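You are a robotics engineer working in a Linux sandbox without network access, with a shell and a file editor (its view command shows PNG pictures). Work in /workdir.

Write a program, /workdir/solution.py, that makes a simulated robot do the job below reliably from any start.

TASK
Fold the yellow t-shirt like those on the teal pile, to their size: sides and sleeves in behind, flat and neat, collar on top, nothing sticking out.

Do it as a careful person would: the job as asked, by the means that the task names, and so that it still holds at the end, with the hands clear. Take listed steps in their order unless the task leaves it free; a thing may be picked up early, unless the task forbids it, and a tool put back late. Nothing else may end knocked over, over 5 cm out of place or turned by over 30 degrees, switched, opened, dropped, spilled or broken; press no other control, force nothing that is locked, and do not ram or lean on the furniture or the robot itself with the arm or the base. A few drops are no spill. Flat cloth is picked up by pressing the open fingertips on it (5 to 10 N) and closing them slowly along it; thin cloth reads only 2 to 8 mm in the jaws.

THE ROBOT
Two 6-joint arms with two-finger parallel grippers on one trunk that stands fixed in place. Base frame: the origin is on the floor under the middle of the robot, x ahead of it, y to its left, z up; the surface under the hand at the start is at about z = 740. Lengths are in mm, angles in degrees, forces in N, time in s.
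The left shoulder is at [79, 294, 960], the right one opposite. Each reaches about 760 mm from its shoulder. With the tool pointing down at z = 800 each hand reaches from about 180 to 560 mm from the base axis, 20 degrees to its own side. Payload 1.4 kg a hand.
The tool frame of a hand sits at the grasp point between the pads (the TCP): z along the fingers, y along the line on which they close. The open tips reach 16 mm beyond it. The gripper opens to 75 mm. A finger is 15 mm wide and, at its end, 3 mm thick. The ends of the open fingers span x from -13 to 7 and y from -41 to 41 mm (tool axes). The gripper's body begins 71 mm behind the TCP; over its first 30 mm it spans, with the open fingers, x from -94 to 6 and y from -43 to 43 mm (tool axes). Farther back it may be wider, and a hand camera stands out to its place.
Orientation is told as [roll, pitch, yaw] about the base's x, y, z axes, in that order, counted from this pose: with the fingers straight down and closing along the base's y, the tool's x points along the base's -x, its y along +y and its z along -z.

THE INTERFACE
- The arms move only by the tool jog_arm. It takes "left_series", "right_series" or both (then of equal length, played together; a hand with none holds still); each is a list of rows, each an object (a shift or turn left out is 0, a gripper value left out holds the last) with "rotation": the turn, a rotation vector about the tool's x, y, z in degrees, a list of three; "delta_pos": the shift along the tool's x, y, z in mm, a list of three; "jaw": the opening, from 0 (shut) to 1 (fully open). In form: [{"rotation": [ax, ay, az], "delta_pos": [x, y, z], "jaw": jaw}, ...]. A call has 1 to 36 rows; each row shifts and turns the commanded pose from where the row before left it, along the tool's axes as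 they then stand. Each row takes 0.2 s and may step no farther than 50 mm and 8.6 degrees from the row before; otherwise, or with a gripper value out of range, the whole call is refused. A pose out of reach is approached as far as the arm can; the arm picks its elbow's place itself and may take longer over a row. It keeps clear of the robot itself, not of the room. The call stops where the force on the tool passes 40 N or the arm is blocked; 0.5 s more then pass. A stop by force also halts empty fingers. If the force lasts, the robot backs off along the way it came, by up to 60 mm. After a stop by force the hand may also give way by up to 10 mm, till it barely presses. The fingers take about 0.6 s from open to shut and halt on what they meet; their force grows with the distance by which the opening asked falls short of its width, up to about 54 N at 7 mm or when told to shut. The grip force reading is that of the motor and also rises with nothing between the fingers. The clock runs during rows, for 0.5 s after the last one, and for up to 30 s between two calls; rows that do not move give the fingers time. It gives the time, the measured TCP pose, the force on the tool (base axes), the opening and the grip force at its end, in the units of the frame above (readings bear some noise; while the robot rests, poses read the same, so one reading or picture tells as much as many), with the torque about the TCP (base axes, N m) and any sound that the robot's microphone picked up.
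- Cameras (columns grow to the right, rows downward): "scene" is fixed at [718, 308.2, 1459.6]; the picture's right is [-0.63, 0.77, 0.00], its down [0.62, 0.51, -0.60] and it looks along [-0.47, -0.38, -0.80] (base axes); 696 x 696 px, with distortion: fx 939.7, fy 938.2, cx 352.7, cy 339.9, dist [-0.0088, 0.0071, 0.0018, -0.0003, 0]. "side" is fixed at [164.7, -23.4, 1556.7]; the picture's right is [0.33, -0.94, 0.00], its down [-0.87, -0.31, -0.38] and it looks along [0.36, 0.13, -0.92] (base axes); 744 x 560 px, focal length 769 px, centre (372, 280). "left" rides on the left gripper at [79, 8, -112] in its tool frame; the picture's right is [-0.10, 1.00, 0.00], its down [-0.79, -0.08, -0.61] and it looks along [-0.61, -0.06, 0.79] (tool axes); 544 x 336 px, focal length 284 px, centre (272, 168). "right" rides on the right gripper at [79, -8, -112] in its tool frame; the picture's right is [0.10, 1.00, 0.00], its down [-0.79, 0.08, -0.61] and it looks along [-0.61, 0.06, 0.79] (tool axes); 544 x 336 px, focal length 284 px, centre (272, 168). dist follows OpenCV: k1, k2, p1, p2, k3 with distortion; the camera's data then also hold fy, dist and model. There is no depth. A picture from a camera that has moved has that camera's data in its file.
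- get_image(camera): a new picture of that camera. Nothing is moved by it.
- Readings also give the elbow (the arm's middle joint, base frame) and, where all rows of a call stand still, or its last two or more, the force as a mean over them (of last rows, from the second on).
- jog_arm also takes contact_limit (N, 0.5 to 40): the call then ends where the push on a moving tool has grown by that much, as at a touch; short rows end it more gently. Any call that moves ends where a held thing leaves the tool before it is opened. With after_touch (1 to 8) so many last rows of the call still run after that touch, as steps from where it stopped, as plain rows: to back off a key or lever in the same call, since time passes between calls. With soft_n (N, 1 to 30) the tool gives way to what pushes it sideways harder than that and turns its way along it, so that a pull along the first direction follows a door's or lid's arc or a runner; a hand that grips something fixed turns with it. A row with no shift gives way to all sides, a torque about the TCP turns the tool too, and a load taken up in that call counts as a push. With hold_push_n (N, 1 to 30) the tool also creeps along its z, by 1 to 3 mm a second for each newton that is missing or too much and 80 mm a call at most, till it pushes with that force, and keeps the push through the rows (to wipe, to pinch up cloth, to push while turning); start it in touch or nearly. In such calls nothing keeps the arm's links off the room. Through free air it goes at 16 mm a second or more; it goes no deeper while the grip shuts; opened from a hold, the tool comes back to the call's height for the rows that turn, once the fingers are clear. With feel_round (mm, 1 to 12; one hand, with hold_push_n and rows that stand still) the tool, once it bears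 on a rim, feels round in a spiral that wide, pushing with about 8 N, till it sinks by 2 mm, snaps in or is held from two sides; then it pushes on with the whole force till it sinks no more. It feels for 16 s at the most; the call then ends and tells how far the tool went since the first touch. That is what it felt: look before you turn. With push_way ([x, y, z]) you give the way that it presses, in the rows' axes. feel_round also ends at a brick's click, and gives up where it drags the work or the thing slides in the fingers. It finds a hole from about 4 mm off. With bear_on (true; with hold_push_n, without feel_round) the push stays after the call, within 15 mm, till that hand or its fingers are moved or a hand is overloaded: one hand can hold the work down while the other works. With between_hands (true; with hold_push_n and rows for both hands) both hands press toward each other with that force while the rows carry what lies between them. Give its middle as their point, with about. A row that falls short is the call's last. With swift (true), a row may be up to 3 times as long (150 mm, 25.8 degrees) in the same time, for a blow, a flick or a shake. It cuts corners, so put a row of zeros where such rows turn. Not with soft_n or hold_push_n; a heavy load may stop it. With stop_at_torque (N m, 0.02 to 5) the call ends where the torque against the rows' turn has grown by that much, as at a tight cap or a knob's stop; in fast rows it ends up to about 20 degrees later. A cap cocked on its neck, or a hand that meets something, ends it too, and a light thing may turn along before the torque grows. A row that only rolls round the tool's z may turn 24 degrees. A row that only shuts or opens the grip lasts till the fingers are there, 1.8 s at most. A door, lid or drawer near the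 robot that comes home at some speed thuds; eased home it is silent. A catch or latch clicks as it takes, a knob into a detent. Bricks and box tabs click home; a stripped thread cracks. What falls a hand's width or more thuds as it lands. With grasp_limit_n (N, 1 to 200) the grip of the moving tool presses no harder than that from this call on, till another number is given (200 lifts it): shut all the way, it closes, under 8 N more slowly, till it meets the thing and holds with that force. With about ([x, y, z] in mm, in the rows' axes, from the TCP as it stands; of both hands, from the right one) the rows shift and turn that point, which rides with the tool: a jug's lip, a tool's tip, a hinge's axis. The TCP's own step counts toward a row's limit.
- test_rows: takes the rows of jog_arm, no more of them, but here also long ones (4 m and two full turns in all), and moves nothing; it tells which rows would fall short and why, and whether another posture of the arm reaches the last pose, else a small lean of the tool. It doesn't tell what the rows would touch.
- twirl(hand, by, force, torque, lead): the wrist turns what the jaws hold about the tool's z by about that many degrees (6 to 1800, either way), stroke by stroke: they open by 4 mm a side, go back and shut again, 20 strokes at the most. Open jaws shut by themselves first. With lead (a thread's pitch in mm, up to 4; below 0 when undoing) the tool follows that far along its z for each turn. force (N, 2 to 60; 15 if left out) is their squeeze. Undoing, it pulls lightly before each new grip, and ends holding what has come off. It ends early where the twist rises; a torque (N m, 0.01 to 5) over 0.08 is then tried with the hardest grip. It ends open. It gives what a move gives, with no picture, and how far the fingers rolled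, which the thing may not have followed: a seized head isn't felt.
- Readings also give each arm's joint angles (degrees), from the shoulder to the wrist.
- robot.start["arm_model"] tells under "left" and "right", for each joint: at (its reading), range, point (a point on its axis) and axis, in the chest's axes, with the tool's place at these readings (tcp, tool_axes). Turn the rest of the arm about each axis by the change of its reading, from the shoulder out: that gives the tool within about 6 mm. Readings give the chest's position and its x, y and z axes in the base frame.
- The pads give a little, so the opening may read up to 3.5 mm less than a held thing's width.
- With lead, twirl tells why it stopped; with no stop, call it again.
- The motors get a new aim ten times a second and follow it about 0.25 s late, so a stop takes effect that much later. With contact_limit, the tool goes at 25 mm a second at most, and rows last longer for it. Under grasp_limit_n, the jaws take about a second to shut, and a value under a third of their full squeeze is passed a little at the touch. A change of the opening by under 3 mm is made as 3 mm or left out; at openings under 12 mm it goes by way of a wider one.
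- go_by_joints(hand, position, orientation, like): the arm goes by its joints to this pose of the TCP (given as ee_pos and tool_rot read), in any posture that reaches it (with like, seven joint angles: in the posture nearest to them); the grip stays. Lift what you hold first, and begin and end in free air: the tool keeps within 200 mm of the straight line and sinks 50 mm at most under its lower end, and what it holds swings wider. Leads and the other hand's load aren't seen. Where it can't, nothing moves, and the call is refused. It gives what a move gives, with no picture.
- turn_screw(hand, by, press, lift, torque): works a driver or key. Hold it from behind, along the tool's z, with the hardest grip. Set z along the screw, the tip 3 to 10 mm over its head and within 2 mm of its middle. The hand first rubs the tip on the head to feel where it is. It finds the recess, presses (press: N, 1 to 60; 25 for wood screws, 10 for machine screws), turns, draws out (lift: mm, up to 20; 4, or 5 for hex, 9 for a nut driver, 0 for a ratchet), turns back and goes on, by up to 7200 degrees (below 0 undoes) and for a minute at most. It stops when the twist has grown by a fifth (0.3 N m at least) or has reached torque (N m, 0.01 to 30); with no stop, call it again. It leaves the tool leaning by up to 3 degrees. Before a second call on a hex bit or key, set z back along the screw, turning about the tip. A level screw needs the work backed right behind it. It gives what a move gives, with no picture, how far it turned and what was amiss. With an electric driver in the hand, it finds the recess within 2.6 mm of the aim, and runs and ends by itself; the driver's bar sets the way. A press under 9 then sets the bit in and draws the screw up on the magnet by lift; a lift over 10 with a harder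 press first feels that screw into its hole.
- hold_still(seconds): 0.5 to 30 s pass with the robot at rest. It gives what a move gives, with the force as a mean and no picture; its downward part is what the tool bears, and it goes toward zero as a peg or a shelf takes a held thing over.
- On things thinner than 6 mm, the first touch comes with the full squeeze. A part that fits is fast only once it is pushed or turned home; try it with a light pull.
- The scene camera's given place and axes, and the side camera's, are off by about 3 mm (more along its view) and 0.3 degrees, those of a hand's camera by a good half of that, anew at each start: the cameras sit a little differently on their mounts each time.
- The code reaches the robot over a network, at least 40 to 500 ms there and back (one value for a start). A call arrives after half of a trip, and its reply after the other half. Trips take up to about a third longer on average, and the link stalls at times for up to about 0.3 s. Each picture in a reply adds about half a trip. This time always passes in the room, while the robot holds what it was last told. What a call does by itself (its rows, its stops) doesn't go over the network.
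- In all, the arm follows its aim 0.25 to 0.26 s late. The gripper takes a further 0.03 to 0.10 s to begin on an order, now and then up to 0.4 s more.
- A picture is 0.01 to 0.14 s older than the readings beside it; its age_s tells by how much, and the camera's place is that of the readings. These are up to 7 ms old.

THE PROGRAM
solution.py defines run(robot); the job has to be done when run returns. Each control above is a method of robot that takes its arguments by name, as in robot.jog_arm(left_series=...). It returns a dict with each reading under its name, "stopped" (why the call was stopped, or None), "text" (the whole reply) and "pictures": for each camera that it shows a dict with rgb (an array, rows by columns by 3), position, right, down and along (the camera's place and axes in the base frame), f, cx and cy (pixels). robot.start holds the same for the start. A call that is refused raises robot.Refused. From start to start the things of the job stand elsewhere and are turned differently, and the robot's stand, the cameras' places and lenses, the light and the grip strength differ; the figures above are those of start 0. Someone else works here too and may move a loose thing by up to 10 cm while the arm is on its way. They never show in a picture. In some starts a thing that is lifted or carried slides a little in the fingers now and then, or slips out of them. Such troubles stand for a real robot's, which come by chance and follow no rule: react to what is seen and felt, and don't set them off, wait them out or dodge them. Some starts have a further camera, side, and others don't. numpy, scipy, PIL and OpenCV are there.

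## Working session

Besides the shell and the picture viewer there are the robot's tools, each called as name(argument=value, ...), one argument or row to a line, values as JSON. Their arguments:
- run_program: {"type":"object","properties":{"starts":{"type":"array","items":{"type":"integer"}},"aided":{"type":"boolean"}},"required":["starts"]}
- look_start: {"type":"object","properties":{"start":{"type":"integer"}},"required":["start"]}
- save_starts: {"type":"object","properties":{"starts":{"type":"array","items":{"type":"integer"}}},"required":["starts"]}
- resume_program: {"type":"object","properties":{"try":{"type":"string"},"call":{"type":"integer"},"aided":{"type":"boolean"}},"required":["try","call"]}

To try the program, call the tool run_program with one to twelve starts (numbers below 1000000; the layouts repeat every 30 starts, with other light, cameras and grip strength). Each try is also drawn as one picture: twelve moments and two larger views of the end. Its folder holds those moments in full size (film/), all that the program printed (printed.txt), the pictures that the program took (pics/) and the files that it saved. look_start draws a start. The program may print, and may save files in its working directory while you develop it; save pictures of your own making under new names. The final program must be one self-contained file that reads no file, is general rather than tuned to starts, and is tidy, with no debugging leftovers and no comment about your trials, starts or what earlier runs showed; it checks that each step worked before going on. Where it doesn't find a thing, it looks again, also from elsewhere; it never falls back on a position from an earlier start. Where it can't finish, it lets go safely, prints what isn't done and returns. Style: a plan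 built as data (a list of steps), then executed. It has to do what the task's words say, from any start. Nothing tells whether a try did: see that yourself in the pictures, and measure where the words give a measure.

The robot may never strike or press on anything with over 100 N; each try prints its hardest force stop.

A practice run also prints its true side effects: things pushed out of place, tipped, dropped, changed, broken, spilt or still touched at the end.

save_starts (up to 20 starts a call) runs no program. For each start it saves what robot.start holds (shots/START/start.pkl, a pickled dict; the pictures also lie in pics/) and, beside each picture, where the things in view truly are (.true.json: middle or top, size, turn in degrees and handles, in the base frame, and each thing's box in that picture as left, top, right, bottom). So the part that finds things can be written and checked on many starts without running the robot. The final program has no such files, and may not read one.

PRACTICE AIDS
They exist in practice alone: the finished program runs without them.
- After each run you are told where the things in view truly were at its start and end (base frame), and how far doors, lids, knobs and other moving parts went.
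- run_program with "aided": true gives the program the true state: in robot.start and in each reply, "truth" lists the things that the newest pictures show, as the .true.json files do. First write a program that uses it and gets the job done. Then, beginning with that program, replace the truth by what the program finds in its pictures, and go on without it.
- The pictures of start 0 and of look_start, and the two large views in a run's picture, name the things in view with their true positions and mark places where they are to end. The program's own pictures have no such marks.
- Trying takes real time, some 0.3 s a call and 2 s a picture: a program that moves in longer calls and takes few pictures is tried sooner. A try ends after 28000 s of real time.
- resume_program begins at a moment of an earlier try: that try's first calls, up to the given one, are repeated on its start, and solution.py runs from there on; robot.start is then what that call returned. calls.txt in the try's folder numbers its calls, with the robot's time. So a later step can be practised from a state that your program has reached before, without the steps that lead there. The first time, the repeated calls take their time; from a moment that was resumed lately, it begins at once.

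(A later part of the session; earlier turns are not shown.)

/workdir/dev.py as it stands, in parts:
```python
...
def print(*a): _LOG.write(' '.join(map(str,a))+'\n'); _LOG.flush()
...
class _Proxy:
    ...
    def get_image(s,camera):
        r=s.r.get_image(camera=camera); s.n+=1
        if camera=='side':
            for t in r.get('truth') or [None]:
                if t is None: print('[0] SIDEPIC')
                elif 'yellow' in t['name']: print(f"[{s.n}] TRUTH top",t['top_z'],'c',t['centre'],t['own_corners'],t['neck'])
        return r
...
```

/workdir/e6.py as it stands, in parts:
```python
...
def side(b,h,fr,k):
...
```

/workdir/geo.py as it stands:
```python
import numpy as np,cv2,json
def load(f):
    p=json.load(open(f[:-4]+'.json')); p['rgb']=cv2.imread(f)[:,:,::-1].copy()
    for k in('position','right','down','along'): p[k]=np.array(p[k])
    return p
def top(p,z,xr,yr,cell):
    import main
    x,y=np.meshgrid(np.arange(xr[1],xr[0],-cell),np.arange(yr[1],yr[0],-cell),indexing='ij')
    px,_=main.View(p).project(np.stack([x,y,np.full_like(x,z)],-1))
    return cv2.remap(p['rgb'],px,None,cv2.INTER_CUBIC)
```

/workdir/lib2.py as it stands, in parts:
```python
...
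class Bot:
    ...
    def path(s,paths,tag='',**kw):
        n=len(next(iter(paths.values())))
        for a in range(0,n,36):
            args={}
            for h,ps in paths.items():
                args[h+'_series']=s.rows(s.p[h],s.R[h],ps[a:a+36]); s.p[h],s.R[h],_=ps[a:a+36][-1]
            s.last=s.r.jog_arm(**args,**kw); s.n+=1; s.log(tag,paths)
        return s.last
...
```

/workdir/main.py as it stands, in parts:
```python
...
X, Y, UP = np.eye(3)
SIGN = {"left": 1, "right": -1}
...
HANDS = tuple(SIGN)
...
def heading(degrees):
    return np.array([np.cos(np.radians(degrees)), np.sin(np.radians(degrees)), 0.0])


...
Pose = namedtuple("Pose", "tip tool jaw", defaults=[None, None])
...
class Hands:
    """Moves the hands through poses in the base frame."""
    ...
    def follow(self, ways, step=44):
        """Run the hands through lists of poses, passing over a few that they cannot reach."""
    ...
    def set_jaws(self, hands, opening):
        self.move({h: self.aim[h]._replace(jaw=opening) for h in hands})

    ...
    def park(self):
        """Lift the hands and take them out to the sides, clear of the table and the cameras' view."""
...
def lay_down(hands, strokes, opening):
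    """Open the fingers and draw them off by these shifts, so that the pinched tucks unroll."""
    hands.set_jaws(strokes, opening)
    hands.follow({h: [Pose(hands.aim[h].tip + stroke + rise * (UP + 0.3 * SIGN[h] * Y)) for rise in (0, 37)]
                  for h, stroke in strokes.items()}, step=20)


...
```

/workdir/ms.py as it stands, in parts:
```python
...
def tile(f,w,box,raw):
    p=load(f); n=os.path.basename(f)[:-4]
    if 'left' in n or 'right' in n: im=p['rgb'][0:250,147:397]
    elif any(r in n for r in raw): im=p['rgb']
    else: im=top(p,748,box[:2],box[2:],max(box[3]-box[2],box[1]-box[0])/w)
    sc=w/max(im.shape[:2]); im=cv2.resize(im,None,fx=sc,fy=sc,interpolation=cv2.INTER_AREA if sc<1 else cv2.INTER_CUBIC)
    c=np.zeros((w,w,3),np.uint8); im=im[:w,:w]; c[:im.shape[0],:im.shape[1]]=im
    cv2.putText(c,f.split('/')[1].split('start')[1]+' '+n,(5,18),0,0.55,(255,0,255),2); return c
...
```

resume_program(
  try="039_start700522",
  call=63,
)

```text
start 700522: the program ran to its end; ended at 262 s after 92 calls; force stops 0; side effects: none; picture: runs/041_start700522/film.png
truly, at the start (base frame, mm): yellow t-shirt middle [510.0, 91.0, 742.0], its own corners (two of the hem, then the upper outer ends) [[332.0, -91.0, 742.0], [283.0, 206.0, 742.0], [572.0, 334.0, 743.0], [647.0, -120.0, 743.0]], the middle of its top edge [687.0, 120.0, 742.0], 100% lying open; folded teal t-shirt middle [412.0, -283.0, 770.0], turned -84.0 degrees; folded teal t-shirt middle [418.0, -275.0, 750.0], turned -87.0 degrees
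truly, at the end (base frame, mm): yellow t-shirt middle [283.0, -368.0, 740.0], its own corners (two of the hem, then the upper outer ends) [[232.0, -224.0, 589.0], [296.0, -190.0, 771.0], [428.0, -464.0, 744.0], [297.0, -450.0, 762.0]], the middle of its top edge [242.0, -486.0, 730.0], 44% lying open; folded teal t-shirt middle [412.0, -283.0, 770.0], turned -84.0 degrees; glazed lid middle [464.0, 595.0, 758.0], turned 0.0 degrees; folded teal t-shirt middle [418.0, -275.0, 750.0], turned -87.0 degrees
Could not fold the collar end over: the pinch missed the cloth
Not done: find the shirt; pat the packet flat; have the packet at the teal ones' size and shape
```

View /workdir/runs/040_start700274/film.png

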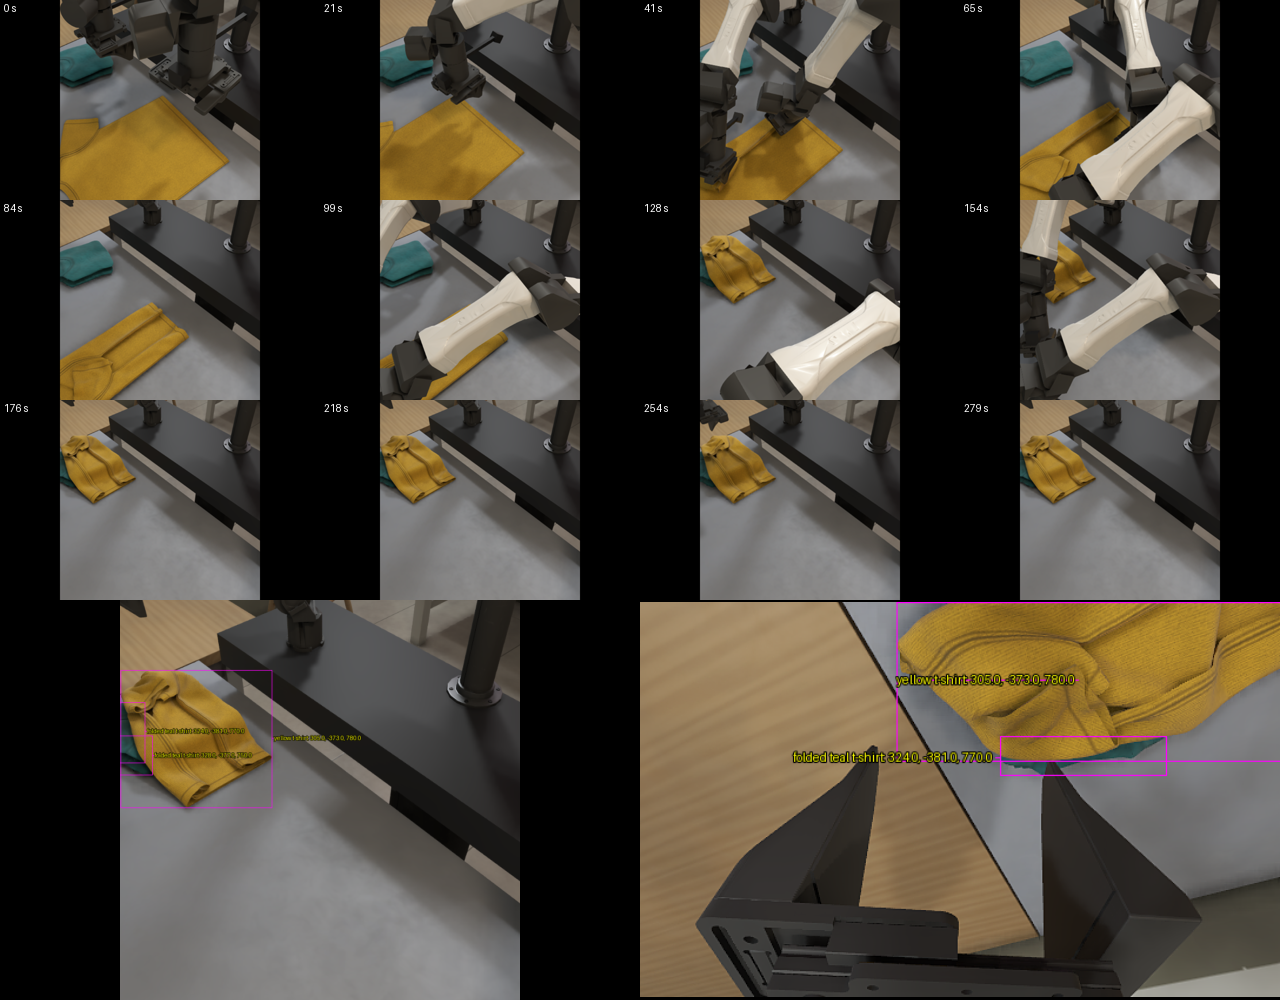

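```bash
cd /workdir && cat runs/040_start700274/calls.txt | tr '\n' ';'; echo; ls runs/040_start700274/pics | grep png | tr '\n' ' '; python3 ms.py 040 -c 6 -w 300 -b 150 750 -500 300; python3 - <<'E'
import pickle,numpy as np
for i in (0,1,10):
    s=pickle.load(open(f'/workdir/shots/{i}/start.pkl','rb')); print(s['chest position'], s['arm_model']['right']['tcp'], s['arm_model']['right']['at'], s['right_ee_pos'])
E
```

```text
1 2.7 s jog_arm;2 2.9 s get_image;3 3.1 s get_image;4 7.5 s jog_arm;5 7.7 s get_image;6 9.2 s jog_arm;7 11.9 s jog_arm;8 13.6 s jog_arm;9 16.9 s jog_arm;10 17.0 s get_image;11 17.2 s get_image;12 21.2 s jog_arm;13 22.6 s jog_arm;14 22.8 s get_image;15 23.0 s get_image;16 23.3 s get_image;17 24.4 s jog_arm;18 25.5 s jog_arm;19 25.6 s get_image;20 25.8 s get_image;21 30.1 s jog_arm;22 31.1 s jog_arm;23 35.2 s jog_arm;24 40.9 s jog_arm;25 42.3 s jog_arm;26 46.0 s jog_arm;27 46.2 s get_image;28 46.4 s get_image;29 50.5 s jog_arm;30 50.7 s get_image;31 52.3 s jog_arm;32 54.1 s jog_arm;33 55.9 s jog_arm;34 59.2 s jog_arm;35 59.3 s get_image;36 59.6 s get_image;37 63.8 s jog_arm;38 65.2 s jog_arm;39 65.4 s get_image;40 65.7 s get_image;41 65.9 s get_image;42 67.3 s jog_arm;43 68.3 s jog_arm;44 68.5 s get_image;45 68.7 s get_image;46 72.8 s jog_arm;47 73.9 s jog_arm;48 77.5 s jog_arm;49 78.6 s jog_arm;50 80.0 s jog_arm;51 83.7 s jog_arm;52 83.9 s get_image;53 84.2 s get_image;54 88.1 s jog_arm;55 89.5 s jog_arm;56 89.6 s get_image;57 89.9 s get_image;58 90.2 s get_image;59 91.5 s jog_arm;60 92.7 s jog_arm;61 92.9 s get_image;62 93.1 s get_image;63 97.7 s jog_arm;64 99.0 s jog_arm;65 99.1 s get_image;66 99.4 s get_image;67 103.6 s jog_arm;68 103.8 s get_image;69 107.5 s jog_arm;70 111.5 s jog_arm;71 117.6 s jog_arm;72 117.8 s get_image;73 121.5 s jog_arm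;74 128.1 s jog_arm;75 129.6 s jog_arm;76 129.7 s get_image;77 130.0 s get_image;78 130.3 s get_image;79 131.4 s jog_arm;80 132.6 s jog_arm;81 132.8 s get_image;82 133.0 s get_image;83 134.2 s jog_arm;84 135.5 s jog_arm;85 135.6 s get_image;86 135.9 s get_image;87 140.1 s jog_arm;88 141.3 s jog_arm;89 142.6 s jog_arm;90 143.8 s jog_arm;91 144.0 s get_image;92 144.2 s get_image;93 144.5 s get_image;94 145.8 s jog_arm;95 147.1 s jog_arm;96 147.2 s get_image;97 147.5 s get_image;98 148.6 s jog_arm;99 149.9 s jog_arm;100 150.0 s get_image;101 150.2 s get_image;102 154.4 s jog_arm;103 155.9 s jog_arm;104 156.9 s jog_arm;105 158.2 s jog_arm;106 158.3 s get_image;107 158.6 s get_image;108 158.9 s get_image;109 160.0 s jog_arm;110 161.2 s jog_arm;111 161.4 s get_image;112 161.6 s get_image;113 162.8 s jog_arm;114 164.2 s jog_arm;115 164.4 s get_image;116 164.6 s get_image;117 168.8 s jog_arm;118 170.0 s jog_arm;119 171.1 s jog_arm;120 172.1 s jog_arm;121 175.8 s jog_arm;122 175.9 s get_image;123 176.2 s get_image;124 180.2 s jog_arm;125 180.3 s get_image;126 184.1 s jog_arm;127 189.8 s jog_arm;128 190.0 s get_image;129 193.8 s jog_arm;130 196.5 s get_image;131 196.8 s get_image;132 200.9 s jog_arm;133 201.0 s get_image;134 204.8 s jog_arm;135 211.2 s jog_arm;136 211.3 s get_image;137 215.0 s jog_arm;138 218.1 s get_image;139 218.3 s get_image;140 222.4 s jog_arm;141 222.5 s get_image;142 226.2 s jog_arm;143 232.3 s jog_arm;144 232.4 s get_image;145 236.2 s jog_arm;146 239.4 s get_image;147 239.7 s get_image;148 243.8 s jog_arm;149 244.0 s get_image;150 247.7 s jog_arm;151 253.6 s jog_arm;152 253.8 s get_image;153 257.5 s jog_arm;154 260.5 s get_image;155 260.8 s get_image;156 264.8 s jog_arm;157 264.9 s get_image;158 268.7 s jog_arm;159 274.6 s jog_arm;160 274.7 s get_image;161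 278.4 s jog_arm;
081_side.png 082_scene.png 084_left.png 090_right.png 095_side.png 096_left.png 097_right.png 100_left.png 101_right.png 105_left.png 106_right.png 112_side.png 113_left.png 114_right.png 117_left.png 118_right.png 121_left.png 122_right.png 128_side.png 129_left.png 130_right.png 133_left.png 134_right.png 138_left.png 139_right.png 146_side.png 147_scene.png 149_left.png 153_right.png 155_side.png 156_scene.png 158_left.png 162_right.png 164_side.png 165_scene.png 167_left.png 171_right.png 173_side.png 174_scene.png 176_left.png 180_right.png 182_side.png 183_scene.png 185_left.png 189_right.png [0.0, -0.2, 960.1] [311.3, -119.4, -7.4] [31.27, 16.15, 0.0, 92.3, 71.22, 89.62, 31.19] [311.2, -119.3, 952.4]
[0.2, 0.1, 960.0] [360.2, -161.8, -7.9] [21.75, 21.84, 0.0, 84.78, 73.19, 89.73, 21.75] [360.1, -161.7, 951.9]
[-0.1, -0.1, 960.2] [342.2, -196.0, -7.9] [17.59, 15.55, 0.0, 93.18, 71.19, 89.8, 17.54] [342.4, -195.9, 952.1]
```

View /workdir/view/z.png

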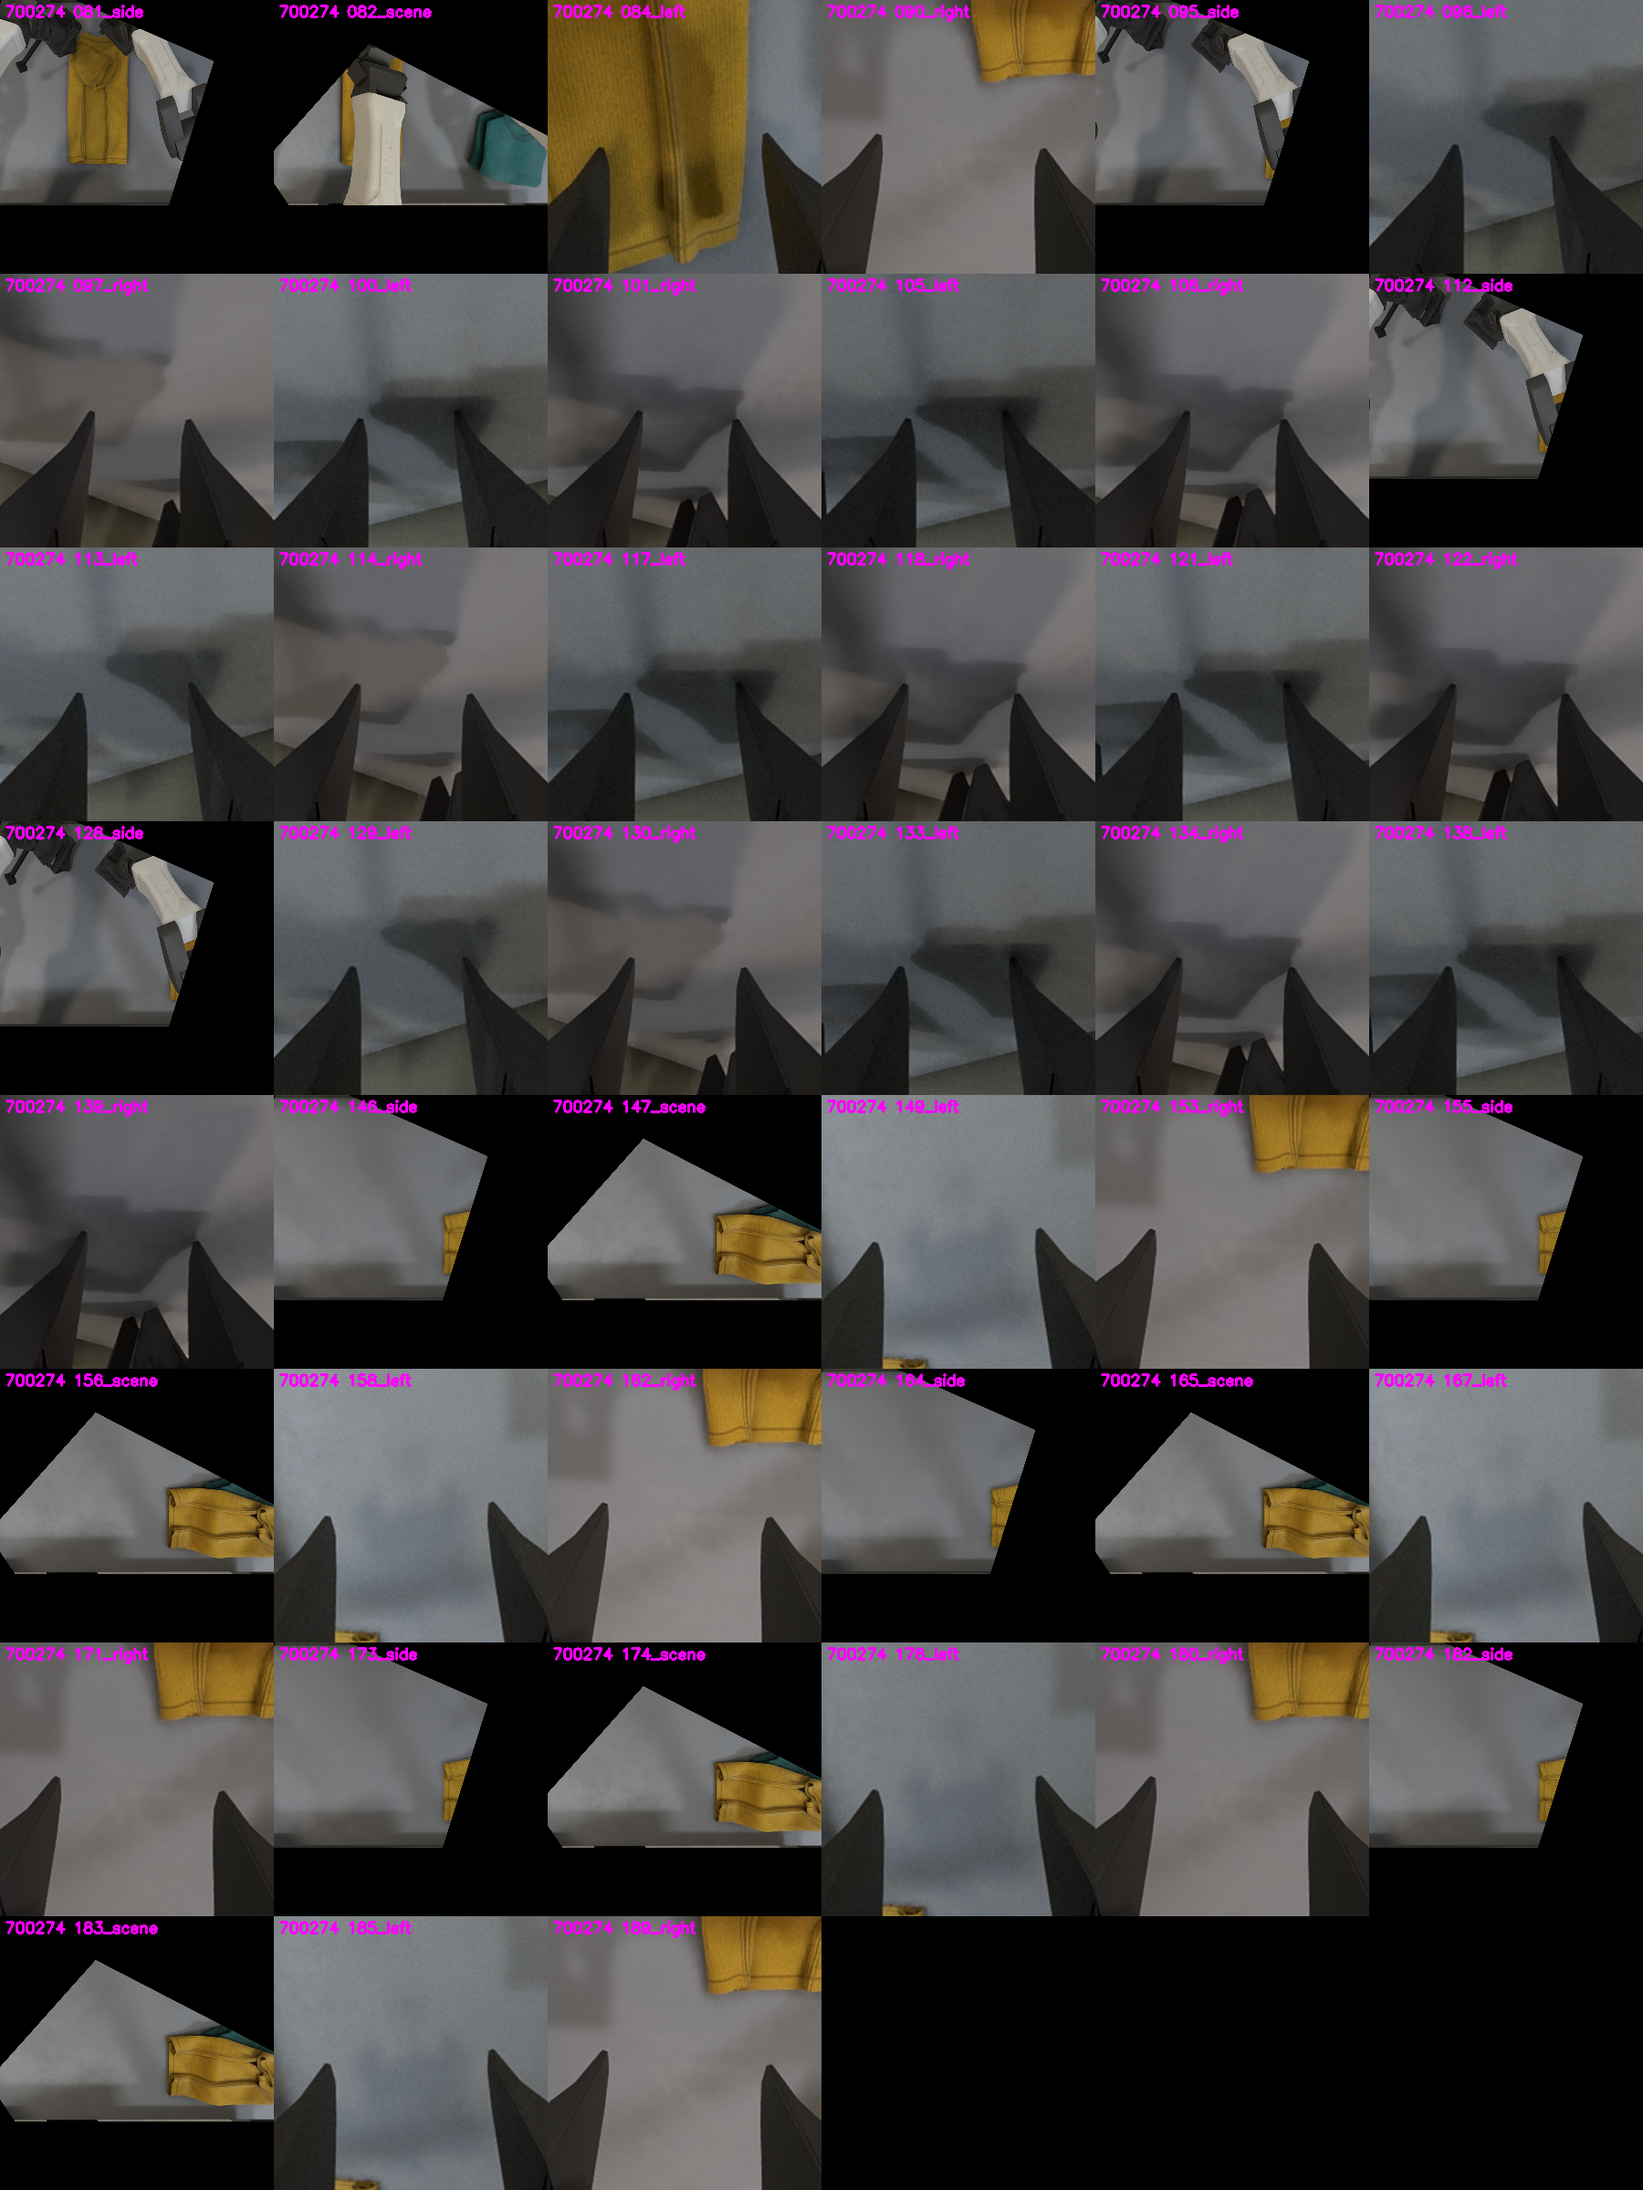

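```bash
cd /workdir && for r in 038_start700274 038_start700336 037_start600806 039_start700522 039_start700646 039_start700677 037_start600837; do echo $r; awk '{printf "%s%s ", $1, ($4=="jog_arm"?"J":"i")}' runs/$r/calls.txt; echo; done
```

```text
038_start700274
1J 2i 3i 4J 5i 6J 7J 8J 9J 10i 11i 12J 13J 14i 15i 16i 17J 18J 19i 20i 21J 22J 23J 24J 25J 26J 27i 28i 29J 30i 31J 32J 33J 34J 35i 36i 37J 38J 39i 40i 41i 42J 43J 44i 45i 46J 47J 48J 49J 50J 51J 52i 53i 54J 55J 56i 57i 58i 59J 60J 61i 62i 63J 64J 65J 66J 67J 68J 69i 70i 71J 72i 73J 74J 75J 76J 77i 78i 79J 80i 81J 82J 83J 84J 85J 86i 87i 
038_start700336
1J 2i 3i 4J 5i 6J 7J 8J 9J 10i 11i 12J 13J 14i 15i 16i 17J 18J 19i 20i 21J 22J 23J 24J 25J 26J 27i 28i 29J 30i 31J 32J 33J 34J 35i 36i 37J 38J 39i 40i 41i 42J 43J 44i 45i 46J 47J 48J 49J 50J 51J 52i 53i 54J 55J 56i 57i 58i 59J 60J 61i 62i 63J 64J 65J 66J 67J 68J 69i 70i 71J 72i 73J 74J 75J 76J 77i 78i 79J 80i 81J 82J 83J 84J 85J 86i 87i 
037_start600806
1J 2i 3i 4J 5i 6J 7J 8J 9J 10i 11i 12J 13J 14i 15i 16i 17J 18J 19i 20i 21J 22J 23J 24J 25J 26J 27i 28i 29J 30i 31J 32J 33J 34i 35i 36i 37J 38J 39i 40i 41J 42J 43J 44J 45J 46J 47i 48i 49J 50i 51J 52J 53i 54J 55J 56J 57i 58i 59i 60J 61J 62i 63i 64J 65J 66J 67J 68J 69J 70i 71i 72J 73i 74J 75J 76J 77J 78i 79i 80J 81i 82J 83J 84J 85J 86J 87i 88i 
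039_start700522
1J 2i 3i 4J 5i 6J 7J 8J 9J 10i 11i 12J 13J 14i 15i 16i 17J 18J 19i 20i 21J 22J 23J 24J 25J 26J 27i 28i 29J 30i 31J 32J 33J 34J 35i 36i 37J 38J 39i 40i 41i 42J 43J 44i 45i 46J 47J 48J 49J 50J 51J 52i 53i 54J 55J 56i 57i 58i 59J 60J 61i 62i 63J 64J 65J 66J 67J 68J 69i 70i 71J 72i 73J 74J 75J 76J 77i 78i 79J 80i 81J 82J 83J 84J 85J 86i 87i 
039_start700646
1J 2i 3i 4J 5i 6J 7J 8J 9J 10i 11i 12J 13J 14i 15i 16i 17J 18J 19i 20i 21J 22J 23J 24J 25J 26J 27i 28i 29J 30J 31i 32i 33i 34J 35J 36i 37i 38J 39J 40J 41J 42J 43J 44i 45i 46J 47J 48i 49i 50i 51J 52J 53i 54i 55J 56J 57J 58J 59J 60J 61i 62i 63J 64i 65J 66J 67J 68J 69i 70i 71J 72i 73J 74J 75J 76J 77J 78i 79i 
039_start700677
1J 2i 3i 4J 5i 6J 7J 8J 9J 10i 11i 12J 13J 14i 15i 16i 17J 18J 19i 20i 21J 22J 23J 24J 25J 26J 27i 28i 29J 30i 31J 32J 33J 34J 35i 36i 37J 38J 39i 40i 41i 42J 43J 44i 45i 46J 47J 48J 49J 50J 51J 52i 53i 54J 55J 56i 57i 58i 59J 60J 61i 62i 63J 64J 65i 66i 67J 68J 69i 70i 71J 72J 73J 74J 75J 76J 77i 78i 79J 80i 81J 82J 83J 84J 85i 86i 87J 88i 89J 90J 91J 92J 93J 94i 95i 
037_start600837
1J 2i 3i 4J 5i 6J 7J 8J 9J 10i 11i 12J 13J 14i 15i 16i 17J 18J 19i 20i 21J 22J 23J 24J 25J 26J 27i 28i 29J 30i 31J 32J 33J 34J 35i 36i 37J 38J 39i 40i 41i 42J 43J 44i 45i 46J 47J 48i 49i 50J 51J 52J 53J 54J 55J 56i 57i 58J 59J 60i 61i 62i 63J 64J 65i 66i 67J 68J 69i 70i 71J 72J 73i 74i 75J 76J 77J 78J 79J 80J 81i 82i 83J 84i 85J 86J 87J 88J 89i 90i 91J 92i 93J 94J 95J 96J 97J 98i 99i 
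```

resume_program(
  try="038_start700274",
  call=51,
)

```text
start 700274: the program ran to its end; ended at 171 s after 67 calls; force stops 0; side effects: none; picture: runs/042_start700274/film.png
truly, at the start (base frame, mm): yellow t-shirt middle [430.0, 53.0, 742.0], its own corners (two of the hem, then the upper outer ends) [[211.0, -78.0, 742.0], [240.0, 222.0, 742.0], [552.0, 272.0, 743.0], [508.0, -186.0, 743.0]], the middle of its top edge [609.0, 35.0, 742.0], 100% lying open; folded teal t-shirt middle [324.0, -381.0, 770.0], turned -103.0 degrees; folded teal t-shirt middle [328.0, -377.0, 750.0], turned -105.0 degrees
truly, at the end (base frame, mm): yellow t-shirt middle [385.0, 0.0, 751.0], its own corners (two of the hem, then the upper outer ends) [[303.0, -26.0, 754.0], [311.0, 52.0, 750.0], [347.0, -18.0, 745.0], [347.0, 31.0, 752.0]], the middle of its top edge [290.0, -20.0, 748.0], 30% lying open; folded teal t-shirt middle [324.0, -381.0, 770.0], turned -103.0 degrees; folded teal t-shirt middle [328.0, -377.0, 750.0], turned -105.0 degrees; glazed lid middle [364.0, 545.0, 758.0], turned 0.0 degrees
4 [[589.0, 64.0, 793.0], [600.0, -49.0, 786.0]]
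6 [[541.0, 64.0, 809.0], [552.0, -51.0, 803.0]]
8 [[479.0, 64.0, 818.0], [486.0, -50.0, 813.0]]
10 [[420.0, 65.0, 821.0], [423.0, -51.0, 816.0]]
12 [[359.0, 67.0, 822.0], [357.0, -52.0, 816.0]]
14 [[313.0, 67.0, 812.0], [309.0, -53.0, 807.0]]
17 [[301.0, 67.0, 793.0], [296.0, -53.0, 785.0]]
The shirt is folded to about 200 x 193 mm.
```

resume_program(
  try="039_start700522",
  call=51,
)

```text
start 700522: the program ran to its end; ended at 171 s after 71 calls; force stops 0; side effects: none; picture: runs/043_start700522/film.png
truly, at the start (base frame, mm): yellow t-shirt middle [510.0, 91.0, 742.0], its own corners (two of the hem, then the upper outer ends) [[332.0, -91.0, 742.0], [283.0, 206.0, 742.0], [572.0, 334.0, 743.0], [647.0, -120.0, 743.0]], the middle of its top edge [687.0, 120.0, 742.0], 100% lying open; folded teal t-shirt middle [412.0, -283.0, 770.0], turned -84.0 degrees; folded teal t-shirt middle [418.0, -275.0, 750.0], turned -87.0 degrees
truly, at the end (base frame, mm): yellow t-shirt middle [391.0, -1.0, 750.0], its own corners (two of the hem, then the upper outer ends) [[308.0, -51.0, 750.0], [308.0, 46.0, 750.0], [354.0, -17.0, 745.0], [356.0, 27.0, 751.0]], the middle of its top edge [294.0, 1.0, 743.0], 31% lying open; folded teal t-shirt middle [412.0, -283.0, 770.0], turned -84.0 degrees; glazed lid middle [464.0, 595.0, 758.0], turned 0.0 degrees; folded teal t-shirt middle [418.0, -275.0, 750.0], turned -87.0 degrees
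4 [[597.0, 65.0, 792.0], [592.0, -59.0, 787.0]]
6 [[551.0, 69.0, 811.0], [545.0, -57.0, 805.0]]
8 [[484.0, 71.0, 817.0], [479.0, -57.0, 813.0]]
10 [[421.0, 74.0, 823.0], [417.0, -56.0, 817.0]]
12 [[356.0, 77.0, 822.0], [351.0, -53.0, 818.0]]
14 [[308.0, 80.0, 812.0], [304.0, -52.0, 808.0]]
17 [[296.0, 79.0, 792.0], [291.0, -52.0, 788.0]]
The shirt is folded to about 199 x 200 mm.
```

```bash
cd /workdir && cat > film.py <<'E'
import sys,glob,os,numpy as np,cv2
from vw import load
from ms import tile
rows=[]
for r in sys.argv[1:]:
    r=glob.glob('runs/'+r+'*')[0]; fs=sorted(glob.glob(r+'/pics/*.png')); n=lambda f:int(os.path.basename(f)[:3])
    tr=[(a,b,c) for a,b,c in zip(fs,fs[1:],fs[2:]) if 'right' in a and 'scene' in b and 'side' in c and n(c)==n(a)+2]
    w=256
    rows.append(np.hstack([cv2.resize(load(a)['rgb'][30:300,137:407],(w,w)) for a,b,c in tr]))
    rows.append(np.hstack([tile(c,w,(240,680,-220,220),()) for a,b,c in tr]))
cv2.imwrite('view/z.png',np.vstack(rows)[:,:,::-1])
E
python3 film.py 042 043
```

```text
(no output)
```

View /workdir/view/z.png

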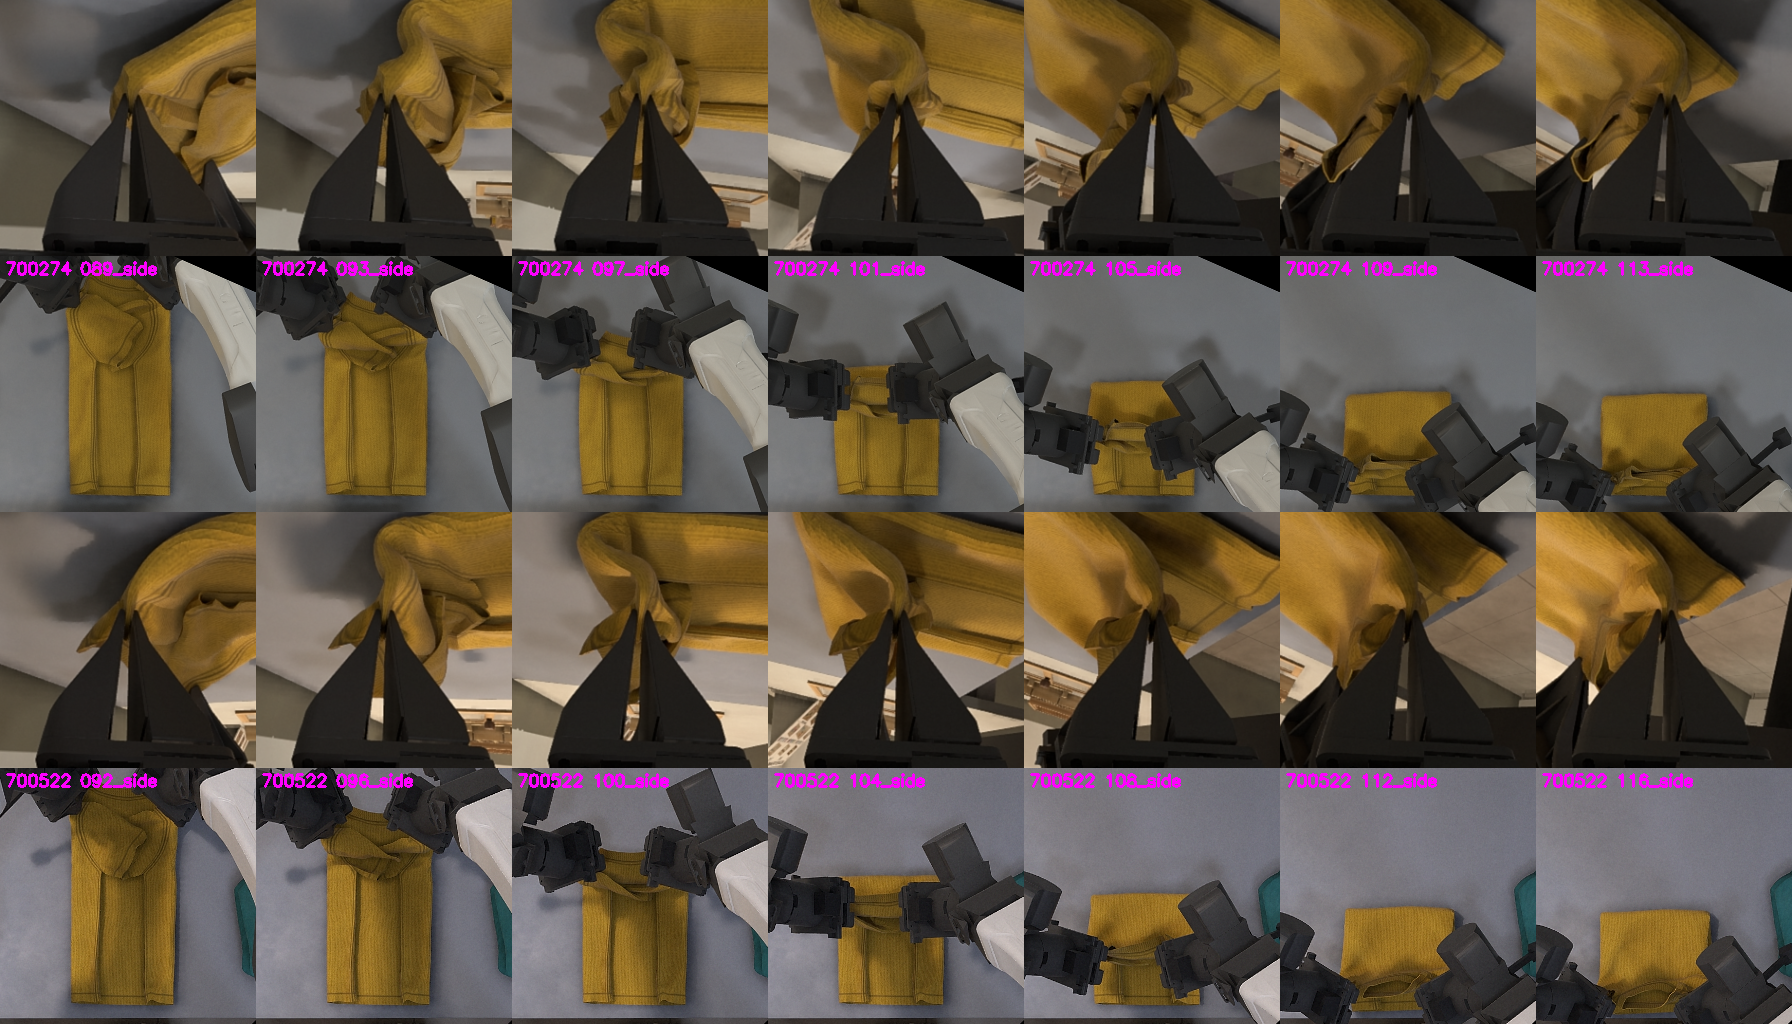

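```bash
cd /workdir && cat > ends.py <<'E'
import sys,glob,os,numpy as np,cv2
from ms import tile
# for runs a..b: the first side picture after the last fold (top) and the last one (bottom)
a,b=map(int,sys.argv[1:3]); w=int(sys.argv[3]) if len(sys.argv)>3 else 256; A,B=[],[]
for r in sorted(glob.glob('runs/*')):
    if not a<=int(os.path.basename(r)[:3])<=b: continue
    fs=sorted(glob.glob(r+'/pics/*.png')); n=lambda f:int(os.path.basename(f)[:3])
    pairs=[(p,q) for p,q in zip(fs,fs[1:]) if 'side' in p and 'scene' in q and n(q)<=n(p)+2]
    ri=[q for p,q in zip(fs,fs[1:]) if 'left' in p and 'right' in q and n(q)==n(p)+1][-1]
    after=[p for p,q in pairs if n(p)>n(ri)]
    A.append(tile(after[0],w,(235,495,-130,130),())); B.append(tile(after[-1],w,(250,510,-130,130),()))
k=7
while len(A)%k and len(A)>k: A.append(A[0]*0); B.append(A[-1])
cv2.imwrite('view/z.png',np.vstack([np.hstack(T[i:i+k]) for i in range(0,len(A),k) for T in (A,B)])[:,:,::-1])
E
python3 ends.py 42 43 350
```

```text
(no output)
```

View /workdir/view/z.png

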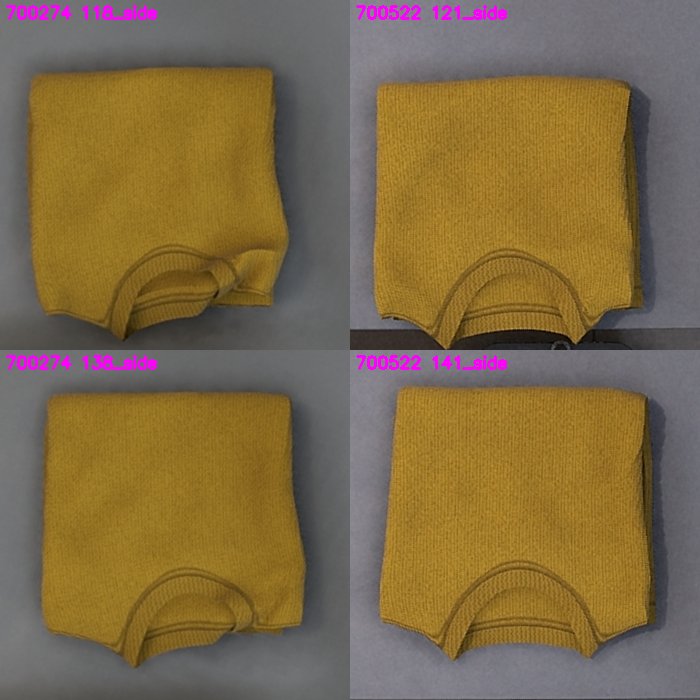

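```bash
cd /workdir && cat > rel.py <<'E'

# ---- dev only: resume at the end of the collar roll
import pickle as _pk
def release(hands, variant):
    out={h: heading(sign*135) for h,sign in SIGN.items()}
    if variant=='base':
        lay_down(hands, {h: 22*out[h]+12*UP for h in HANDS}, 26)
    if variant=='narrow':
        lay_down(hands, {h: 22*out[h]+12*UP for h in HANDS}, 14)
    if variant=='two':
        hands.set_jaws(HANDS, 13)
        hands.follow({h: [Pose(hands.aim[h].tip+22*out[h]+12*UP+rise*(UP+0.3*SIGN[h]*Y), jaw=26) for rise in (0,37)] for h in HANDS}, step=12)
    if variant=='back':
        lay_down(hands, {h: 34*heading(SIGN[h]*165)+8*UP for h in HANDS}, 18)
def run(robot):
    st=dict(robot.start); ref=_pk.load(open('/workdir/shots/0/start.pkl','rb'))
    for k in ('arm_model','chest position'): st.setdefault(k,ref[k])
    class P:
        start=st
        def __getattr__(s,a): return getattr(robot,a)
    hands=Hands(P())
    release(hands,'VARIANT')
    hands.park(); robot.get_image(camera='side')
E
cat > rs.py <<'E'
import sys,glob,os,numpy as np,cv2
from ms import tile
a,b,k=map(int,sys.argv[1:4]); w=250
T=[tile(sorted(glob.glob(r+'/pics/*side.png'))[-1],w,(235,495,-130,130),())[90:] for r in sorted(glob.glob('runs/*')) if a<=int(os.path.basename(r)[:3])<=b]
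while len(T)%k: T.append(T[0]*0)
cv2.imwrite('view/z.png',np.vstack([np.hstack(T[i:i+k]) for i in range(0,len(T),k)])[:,:,::-1])
E
cat main.py rel.py | sed 's/VARIANT/two/' > sol_two.py; cat main.py rel.py | sed 's/VARIANT/base/' > solution.py
```

```text
(no output)
```

resume_program(
  try="038_start700274",
  call=65,
)

```text
start 700274: the program ran to its end; ended at 112 s after 4 calls; force stops 0; side effects: none; picture: runs/044_start700274/film.png
truly, at the start (base frame, mm): yellow t-shirt middle [430.0, 53.0, 742.0], its own corners (two of the hem, then the upper outer ends) [[211.0, -78.0, 742.0], [240.0, 222.0, 742.0], [552.0, 272.0, 743.0], [508.0, -186.0, 743.0]], the middle of its top edge [609.0, 35.0, 742.0], 100% lying open; folded teal t-shirt middle [324.0, -381.0, 770.0], turned -103.0 degrees; folded teal t-shirt middle [328.0, -377.0, 750.0], turned -105.0 degrees
truly, at the end (base frame, mm): yellow t-shirt middle [349.0, 13.0, 753.0], its own corners (two of the hem, then the upper outer ends) [[273.0, -14.0, 757.0], [279.0, 58.0, 752.0], [313.0, -12.0, 748.0], [306.0, 45.0, 754.0]], the middle of its top edge [258.0, -4.0, 754.0], 28% lying open; folded teal t-shirt middle [324.0, -381.0, 770.0], turned -103.0 degrees; folded teal t-shirt middle [328.0, -377.0, 750.0], turned -105.0 degrees; glazed lid middle [364.0, 545.0, 758.0], turned 0.0 degrees
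```

resume_program(
  try="038_start700336",
  call=65,
)

```text
start 700336: the program ran to its end; ended at 139 s after 4 calls; force stops 0; side effects: none; picture: runs/045_start700336/film.png
truly, at the start (base frame, mm): yellow t-shirt middle [525.0, 110.0, 742.0], its own corners (two of the hem, then the upper outer ends) [[329.0, -52.0, 742.0], [312.0, 249.0, 742.0], [612.0, 346.0, 743.0], [639.0, -114.0, 743.0]], the middle of its top edge [705.0, 121.0, 742.0], 100% lying open; folded teal t-shirt middle [537.0, -263.0, 770.0], turned -93.0 degrees; folded teal t-shirt middle [542.0, -258.0, 750.0], turned -95.0 degrees
truly, at the end (base frame, mm): yellow t-shirt middle [352.0, 6.0, 753.0], its own corners (two of the hem, then the upper outer ends) [[268.0, -16.0, 754.0], [271.0, 53.0, 752.0], [351.0, -15.0, 745.0], [312.0, 52.0, 758.0]], the middle of its top edge [260.0, -3.0, 756.0], 28% lying open; glazed lid middle [464.0, 645.0, 758.0], turned 0.0 degrees; folded teal t-shirt middle [537.0, -263.0, 770.0], turned -93.0 degrees; folded teal t-shirt middle [542.0, -258.0, 750.0], turned -95.0 degrees
```

resume_program(
  try="039_start700522",
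  call=65,
)

```text
start 700522: the program ran to its end; ended at 118 s after 4 calls; force stops 0; side effects: none; picture: runs/046_start700522/film.png
truly, at the start (base frame, mm): yellow t-shirt middle [510.0, 91.0, 742.0], its own corners (two of the hem, then the upper outer ends) [[332.0, -91.0, 742.0], [283.0, 206.0, 742.0], [572.0, 334.0, 743.0], [647.0, -120.0, 743.0]], the middle of its top edge [687.0, 120.0, 742.0], 100% lying open; folded teal t-shirt middle [412.0, -283.0, 770.0], turned -84.0 degrees; folded teal t-shirt middle [418.0, -275.0, 750.0], turned -87.0 degrees
truly, at the end (base frame, mm): yellow t-shirt middle [349.0, 9.0, 753.0], its own corners (two of the hem, then the upper outer ends) [[267.0, -34.0, 756.0], [272.0, 59.0, 749.0], [307.0, -17.0, 745.0], [317.0, 37.0, 754.0]], the middle of its top edge [254.0, 1.0, 751.0], 29% lying open; folded teal t-shirt middle [412.0, -283.0, 770.0], turned -84.0 degrees; glazed lid middle [464.0, 595.0, 758.0], turned 0.0 degrees; folded teal t-shirt middle [418.0, -275.0, 750.0], turned -87.0 degrees
```

resume_program(
  try="039_start700646",
  call=57,
)

```text
start 700646: the program ran to its end; ended at 108 s after 4 calls; force stops 0; side effects: none; picture: runs/047_start700646/film.png
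truly, at the start (base frame, mm): yellow t-shirt middle [382.0, 84.0, 742.0], its own corners (two of the hem, then the upper outer ends) [[189.0, -82.0, 742.0], [166.0, 219.0, 742.0], [465.0, 322.0, 743.0], [500.0, -137.0, 743.0]], the middle of its top edge [561.0, 98.0, 742.0], 100% lying open; folded teal t-shirt middle [328.0, -318.0, 770.0], turned -100.0 degrees; folded teal t-shirt middle [333.0, -314.0, 750.0], turned -102.0 degrees
truly, at the end (base frame, mm): yellow t-shirt middle [350.0, 2.0, 754.0], its own corners (two of the hem, then the upper outer ends) [[277.0, -32.0, 750.0], [275.0, 41.0, 750.0], [315.0, -30.0, 750.0], [308.0, 24.0, 759.0]], the middle of its top edge [264.0, -6.0, 745.0], 27% lying open; glazed lid middle [314.0, 595.0, 758.0], turned 0.0 degrees; folded teal t-shirt middle [328.0, -318.0, 770.0], turned -100.0 degrees; folded teal t-shirt middle [333.0, -314.0, 750.0], turned -102.0 degrees
```

```bash
cd /workdir && cp sol_two.py solution.py
```

```text
(no output)
```

resume_program(
  try="038_start700274",
  call=65,
)

```text
start 700274: the program ran to its end; ended at 117 s after 4 calls; force stops 0; side effects: none; picture: runs/048_start700274/film.png
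truly, at the start (base frame, mm): yellow t-shirt middle [430.0, 53.0, 742.0], its own corners (two of the hem, then the upper outer ends) [[211.0, -78.0, 742.0], [240.0, 222.0, 742.0], [552.0, 272.0, 743.0], [508.0, -186.0, 743.0]], the middle of its top edge [609.0, 35.0, 742.0], 100% lying open; folded teal t-shirt middle [324.0, -381.0, 770.0], turned -103.0 degrees; folded teal t-shirt middle [328.0, -377.0, 750.0], turned -105.0 degrees
truly, at the end (base frame, mm): yellow t-shirt middle [349.0, 13.0, 753.0], its own corners (two of the hem, then the upper outer ends) [[273.0, -14.0, 756.0], [279.0, 58.0, 751.0], [313.0, -12.0, 748.0], [306.0, 45.0, 755.0]], the middle of its top edge [258.0, -5.0, 754.0], 28% lying open; folded teal t-shirt middle [324.0, -381.0, 770.0], turned -103.0 degrees; folded teal t-shirt middle [328.0, -377.0, 750.0], turned -105.0 degrees; glazed lid middle [364.0, 545.0, 758.0], turned 0.0 degrees
```

resume_program(
  try="038_start700336",
  call=65,
)

```text
start 700336: the program ran to its end; ended at 139 s after 4 calls; force stops 0; side effects: none; picture: runs/049_start700336/film.png
truly, at the start (base frame, mm): yellow t-shirt middle [525.0, 110.0, 742.0], its own corners (two of the hem, then the upper outer ends) [[329.0, -52.0, 742.0], [312.0, 249.0, 742.0], [612.0, 346.0, 743.0], [639.0, -114.0, 743.0]], the middle of its top edge [705.0, 121.0, 742.0], 100% lying open; folded teal t-shirt middle [537.0, -263.0, 770.0], turned -93.0 degrees; folded teal t-shirt middle [542.0, -258.0, 750.0], turned -95.0 degrees
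truly, at the end (base frame, mm): yellow t-shirt middle [352.0, 6.0, 753.0], its own corners (two of the hem, then the upper outer ends) [[268.0, -16.0, 754.0], [271.0, 53.0, 752.0], [351.0, -15.0, 745.0], [312.0, 52.0, 758.0]], the middle of its top edge [259.0, -3.0, 757.0], 28% lying open; glazed lid middle [464.0, 645.0, 758.0], turned 0.0 degrees; folded teal t-shirt middle [537.0, -263.0, 770.0], turned -93.0 degrees; folded teal t-shirt middle [542.0, -258.0, 750.0], turned -95.0 degrees
```

resume_program(
  try="039_start700522",
  call=65,
)

```text
start 700522: the program ran to its end; ended at 119 s after 4 calls; force stops 0; side effects: none; picture: runs/050_start700522/film.png
truly, at the start (base frame, mm): yellow t-shirt middle [510.0, 91.0, 742.0], its own corners (two of the hem, then the upper outer ends) [[332.0, -91.0, 742.0], [283.0, 206.0, 742.0], [572.0, 334.0, 743.0], [647.0, -120.0, 743.0]], the middle of its top edge [687.0, 120.0, 742.0], 100% lying open; folded teal t-shirt middle [412.0, -283.0, 770.0], turned -84.0 degrees; folded teal t-shirt middle [418.0, -275.0, 750.0], turned -87.0 degrees
truly, at the end (base frame, mm): yellow t-shirt middle [349.0, 9.0, 753.0], its own corners (two of the hem, then the upper outer ends) [[267.0, -34.0, 755.0], [272.0, 59.0, 749.0], [307.0, -17.0, 745.0], [317.0, 37.0, 754.0]], the middle of its top edge [254.0, 0.0, 752.0], 29% lying open; folded teal t-shirt middle [412.0, -283.0, 770.0], turned -84.0 degrees; glazed lid middle [464.0, 595.0, 758.0], turned 0.0 degrees; folded teal t-shirt middle [418.0, -275.0, 750.0], turned -87.0 degrees
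```

resume_program(
  try="039_start700646",
  call=57,
)

```text
start 700646: the program ran to its end; ended at 109 s after 4 calls; force stops 0; side effects: none; picture: runs/051_start700646/film.png
truly, at the start (base frame, mm): yellow t-shirt middle [382.0, 84.0, 742.0], its own corners (two of the hem, then the upper outer ends) [[189.0, -82.0, 742.0], [166.0, 219.0, 742.0], [465.0, 322.0, 743.0], [500.0, -137.0, 743.0]], the middle of its top edge [561.0, 98.0, 742.0], 100% lying open; folded teal t-shirt middle [328.0, -318.0, 770.0], turned -100.0 degrees; folded teal t-shirt middle [333.0, -314.0, 750.0], turned -102.0 degrees
truly, at the end (base frame, mm): yellow t-shirt middle [350.0, 2.0, 754.0], its own corners (two of the hem, then the upper outer ends) [[277.0, -32.0, 750.0], [275.0, 41.0, 750.0], [315.0, -30.0, 751.0], [308.0, 24.0, 760.0]], the middle of its top edge [257.0, -6.0, 747.0], 28% lying open; glazed lid middle [314.0, 595.0, 758.0], turned 0.0 degrees; folded teal t-shirt middle [328.0, -318.0, 770.0], turned -100.0 degrees; folded teal t-shirt middle [333.0, -314.0, 750.0], turned -102.0 degrees
```

```bash
cd /workdir && python3 rs.py 44 51 4
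```

```text
(no output)
```

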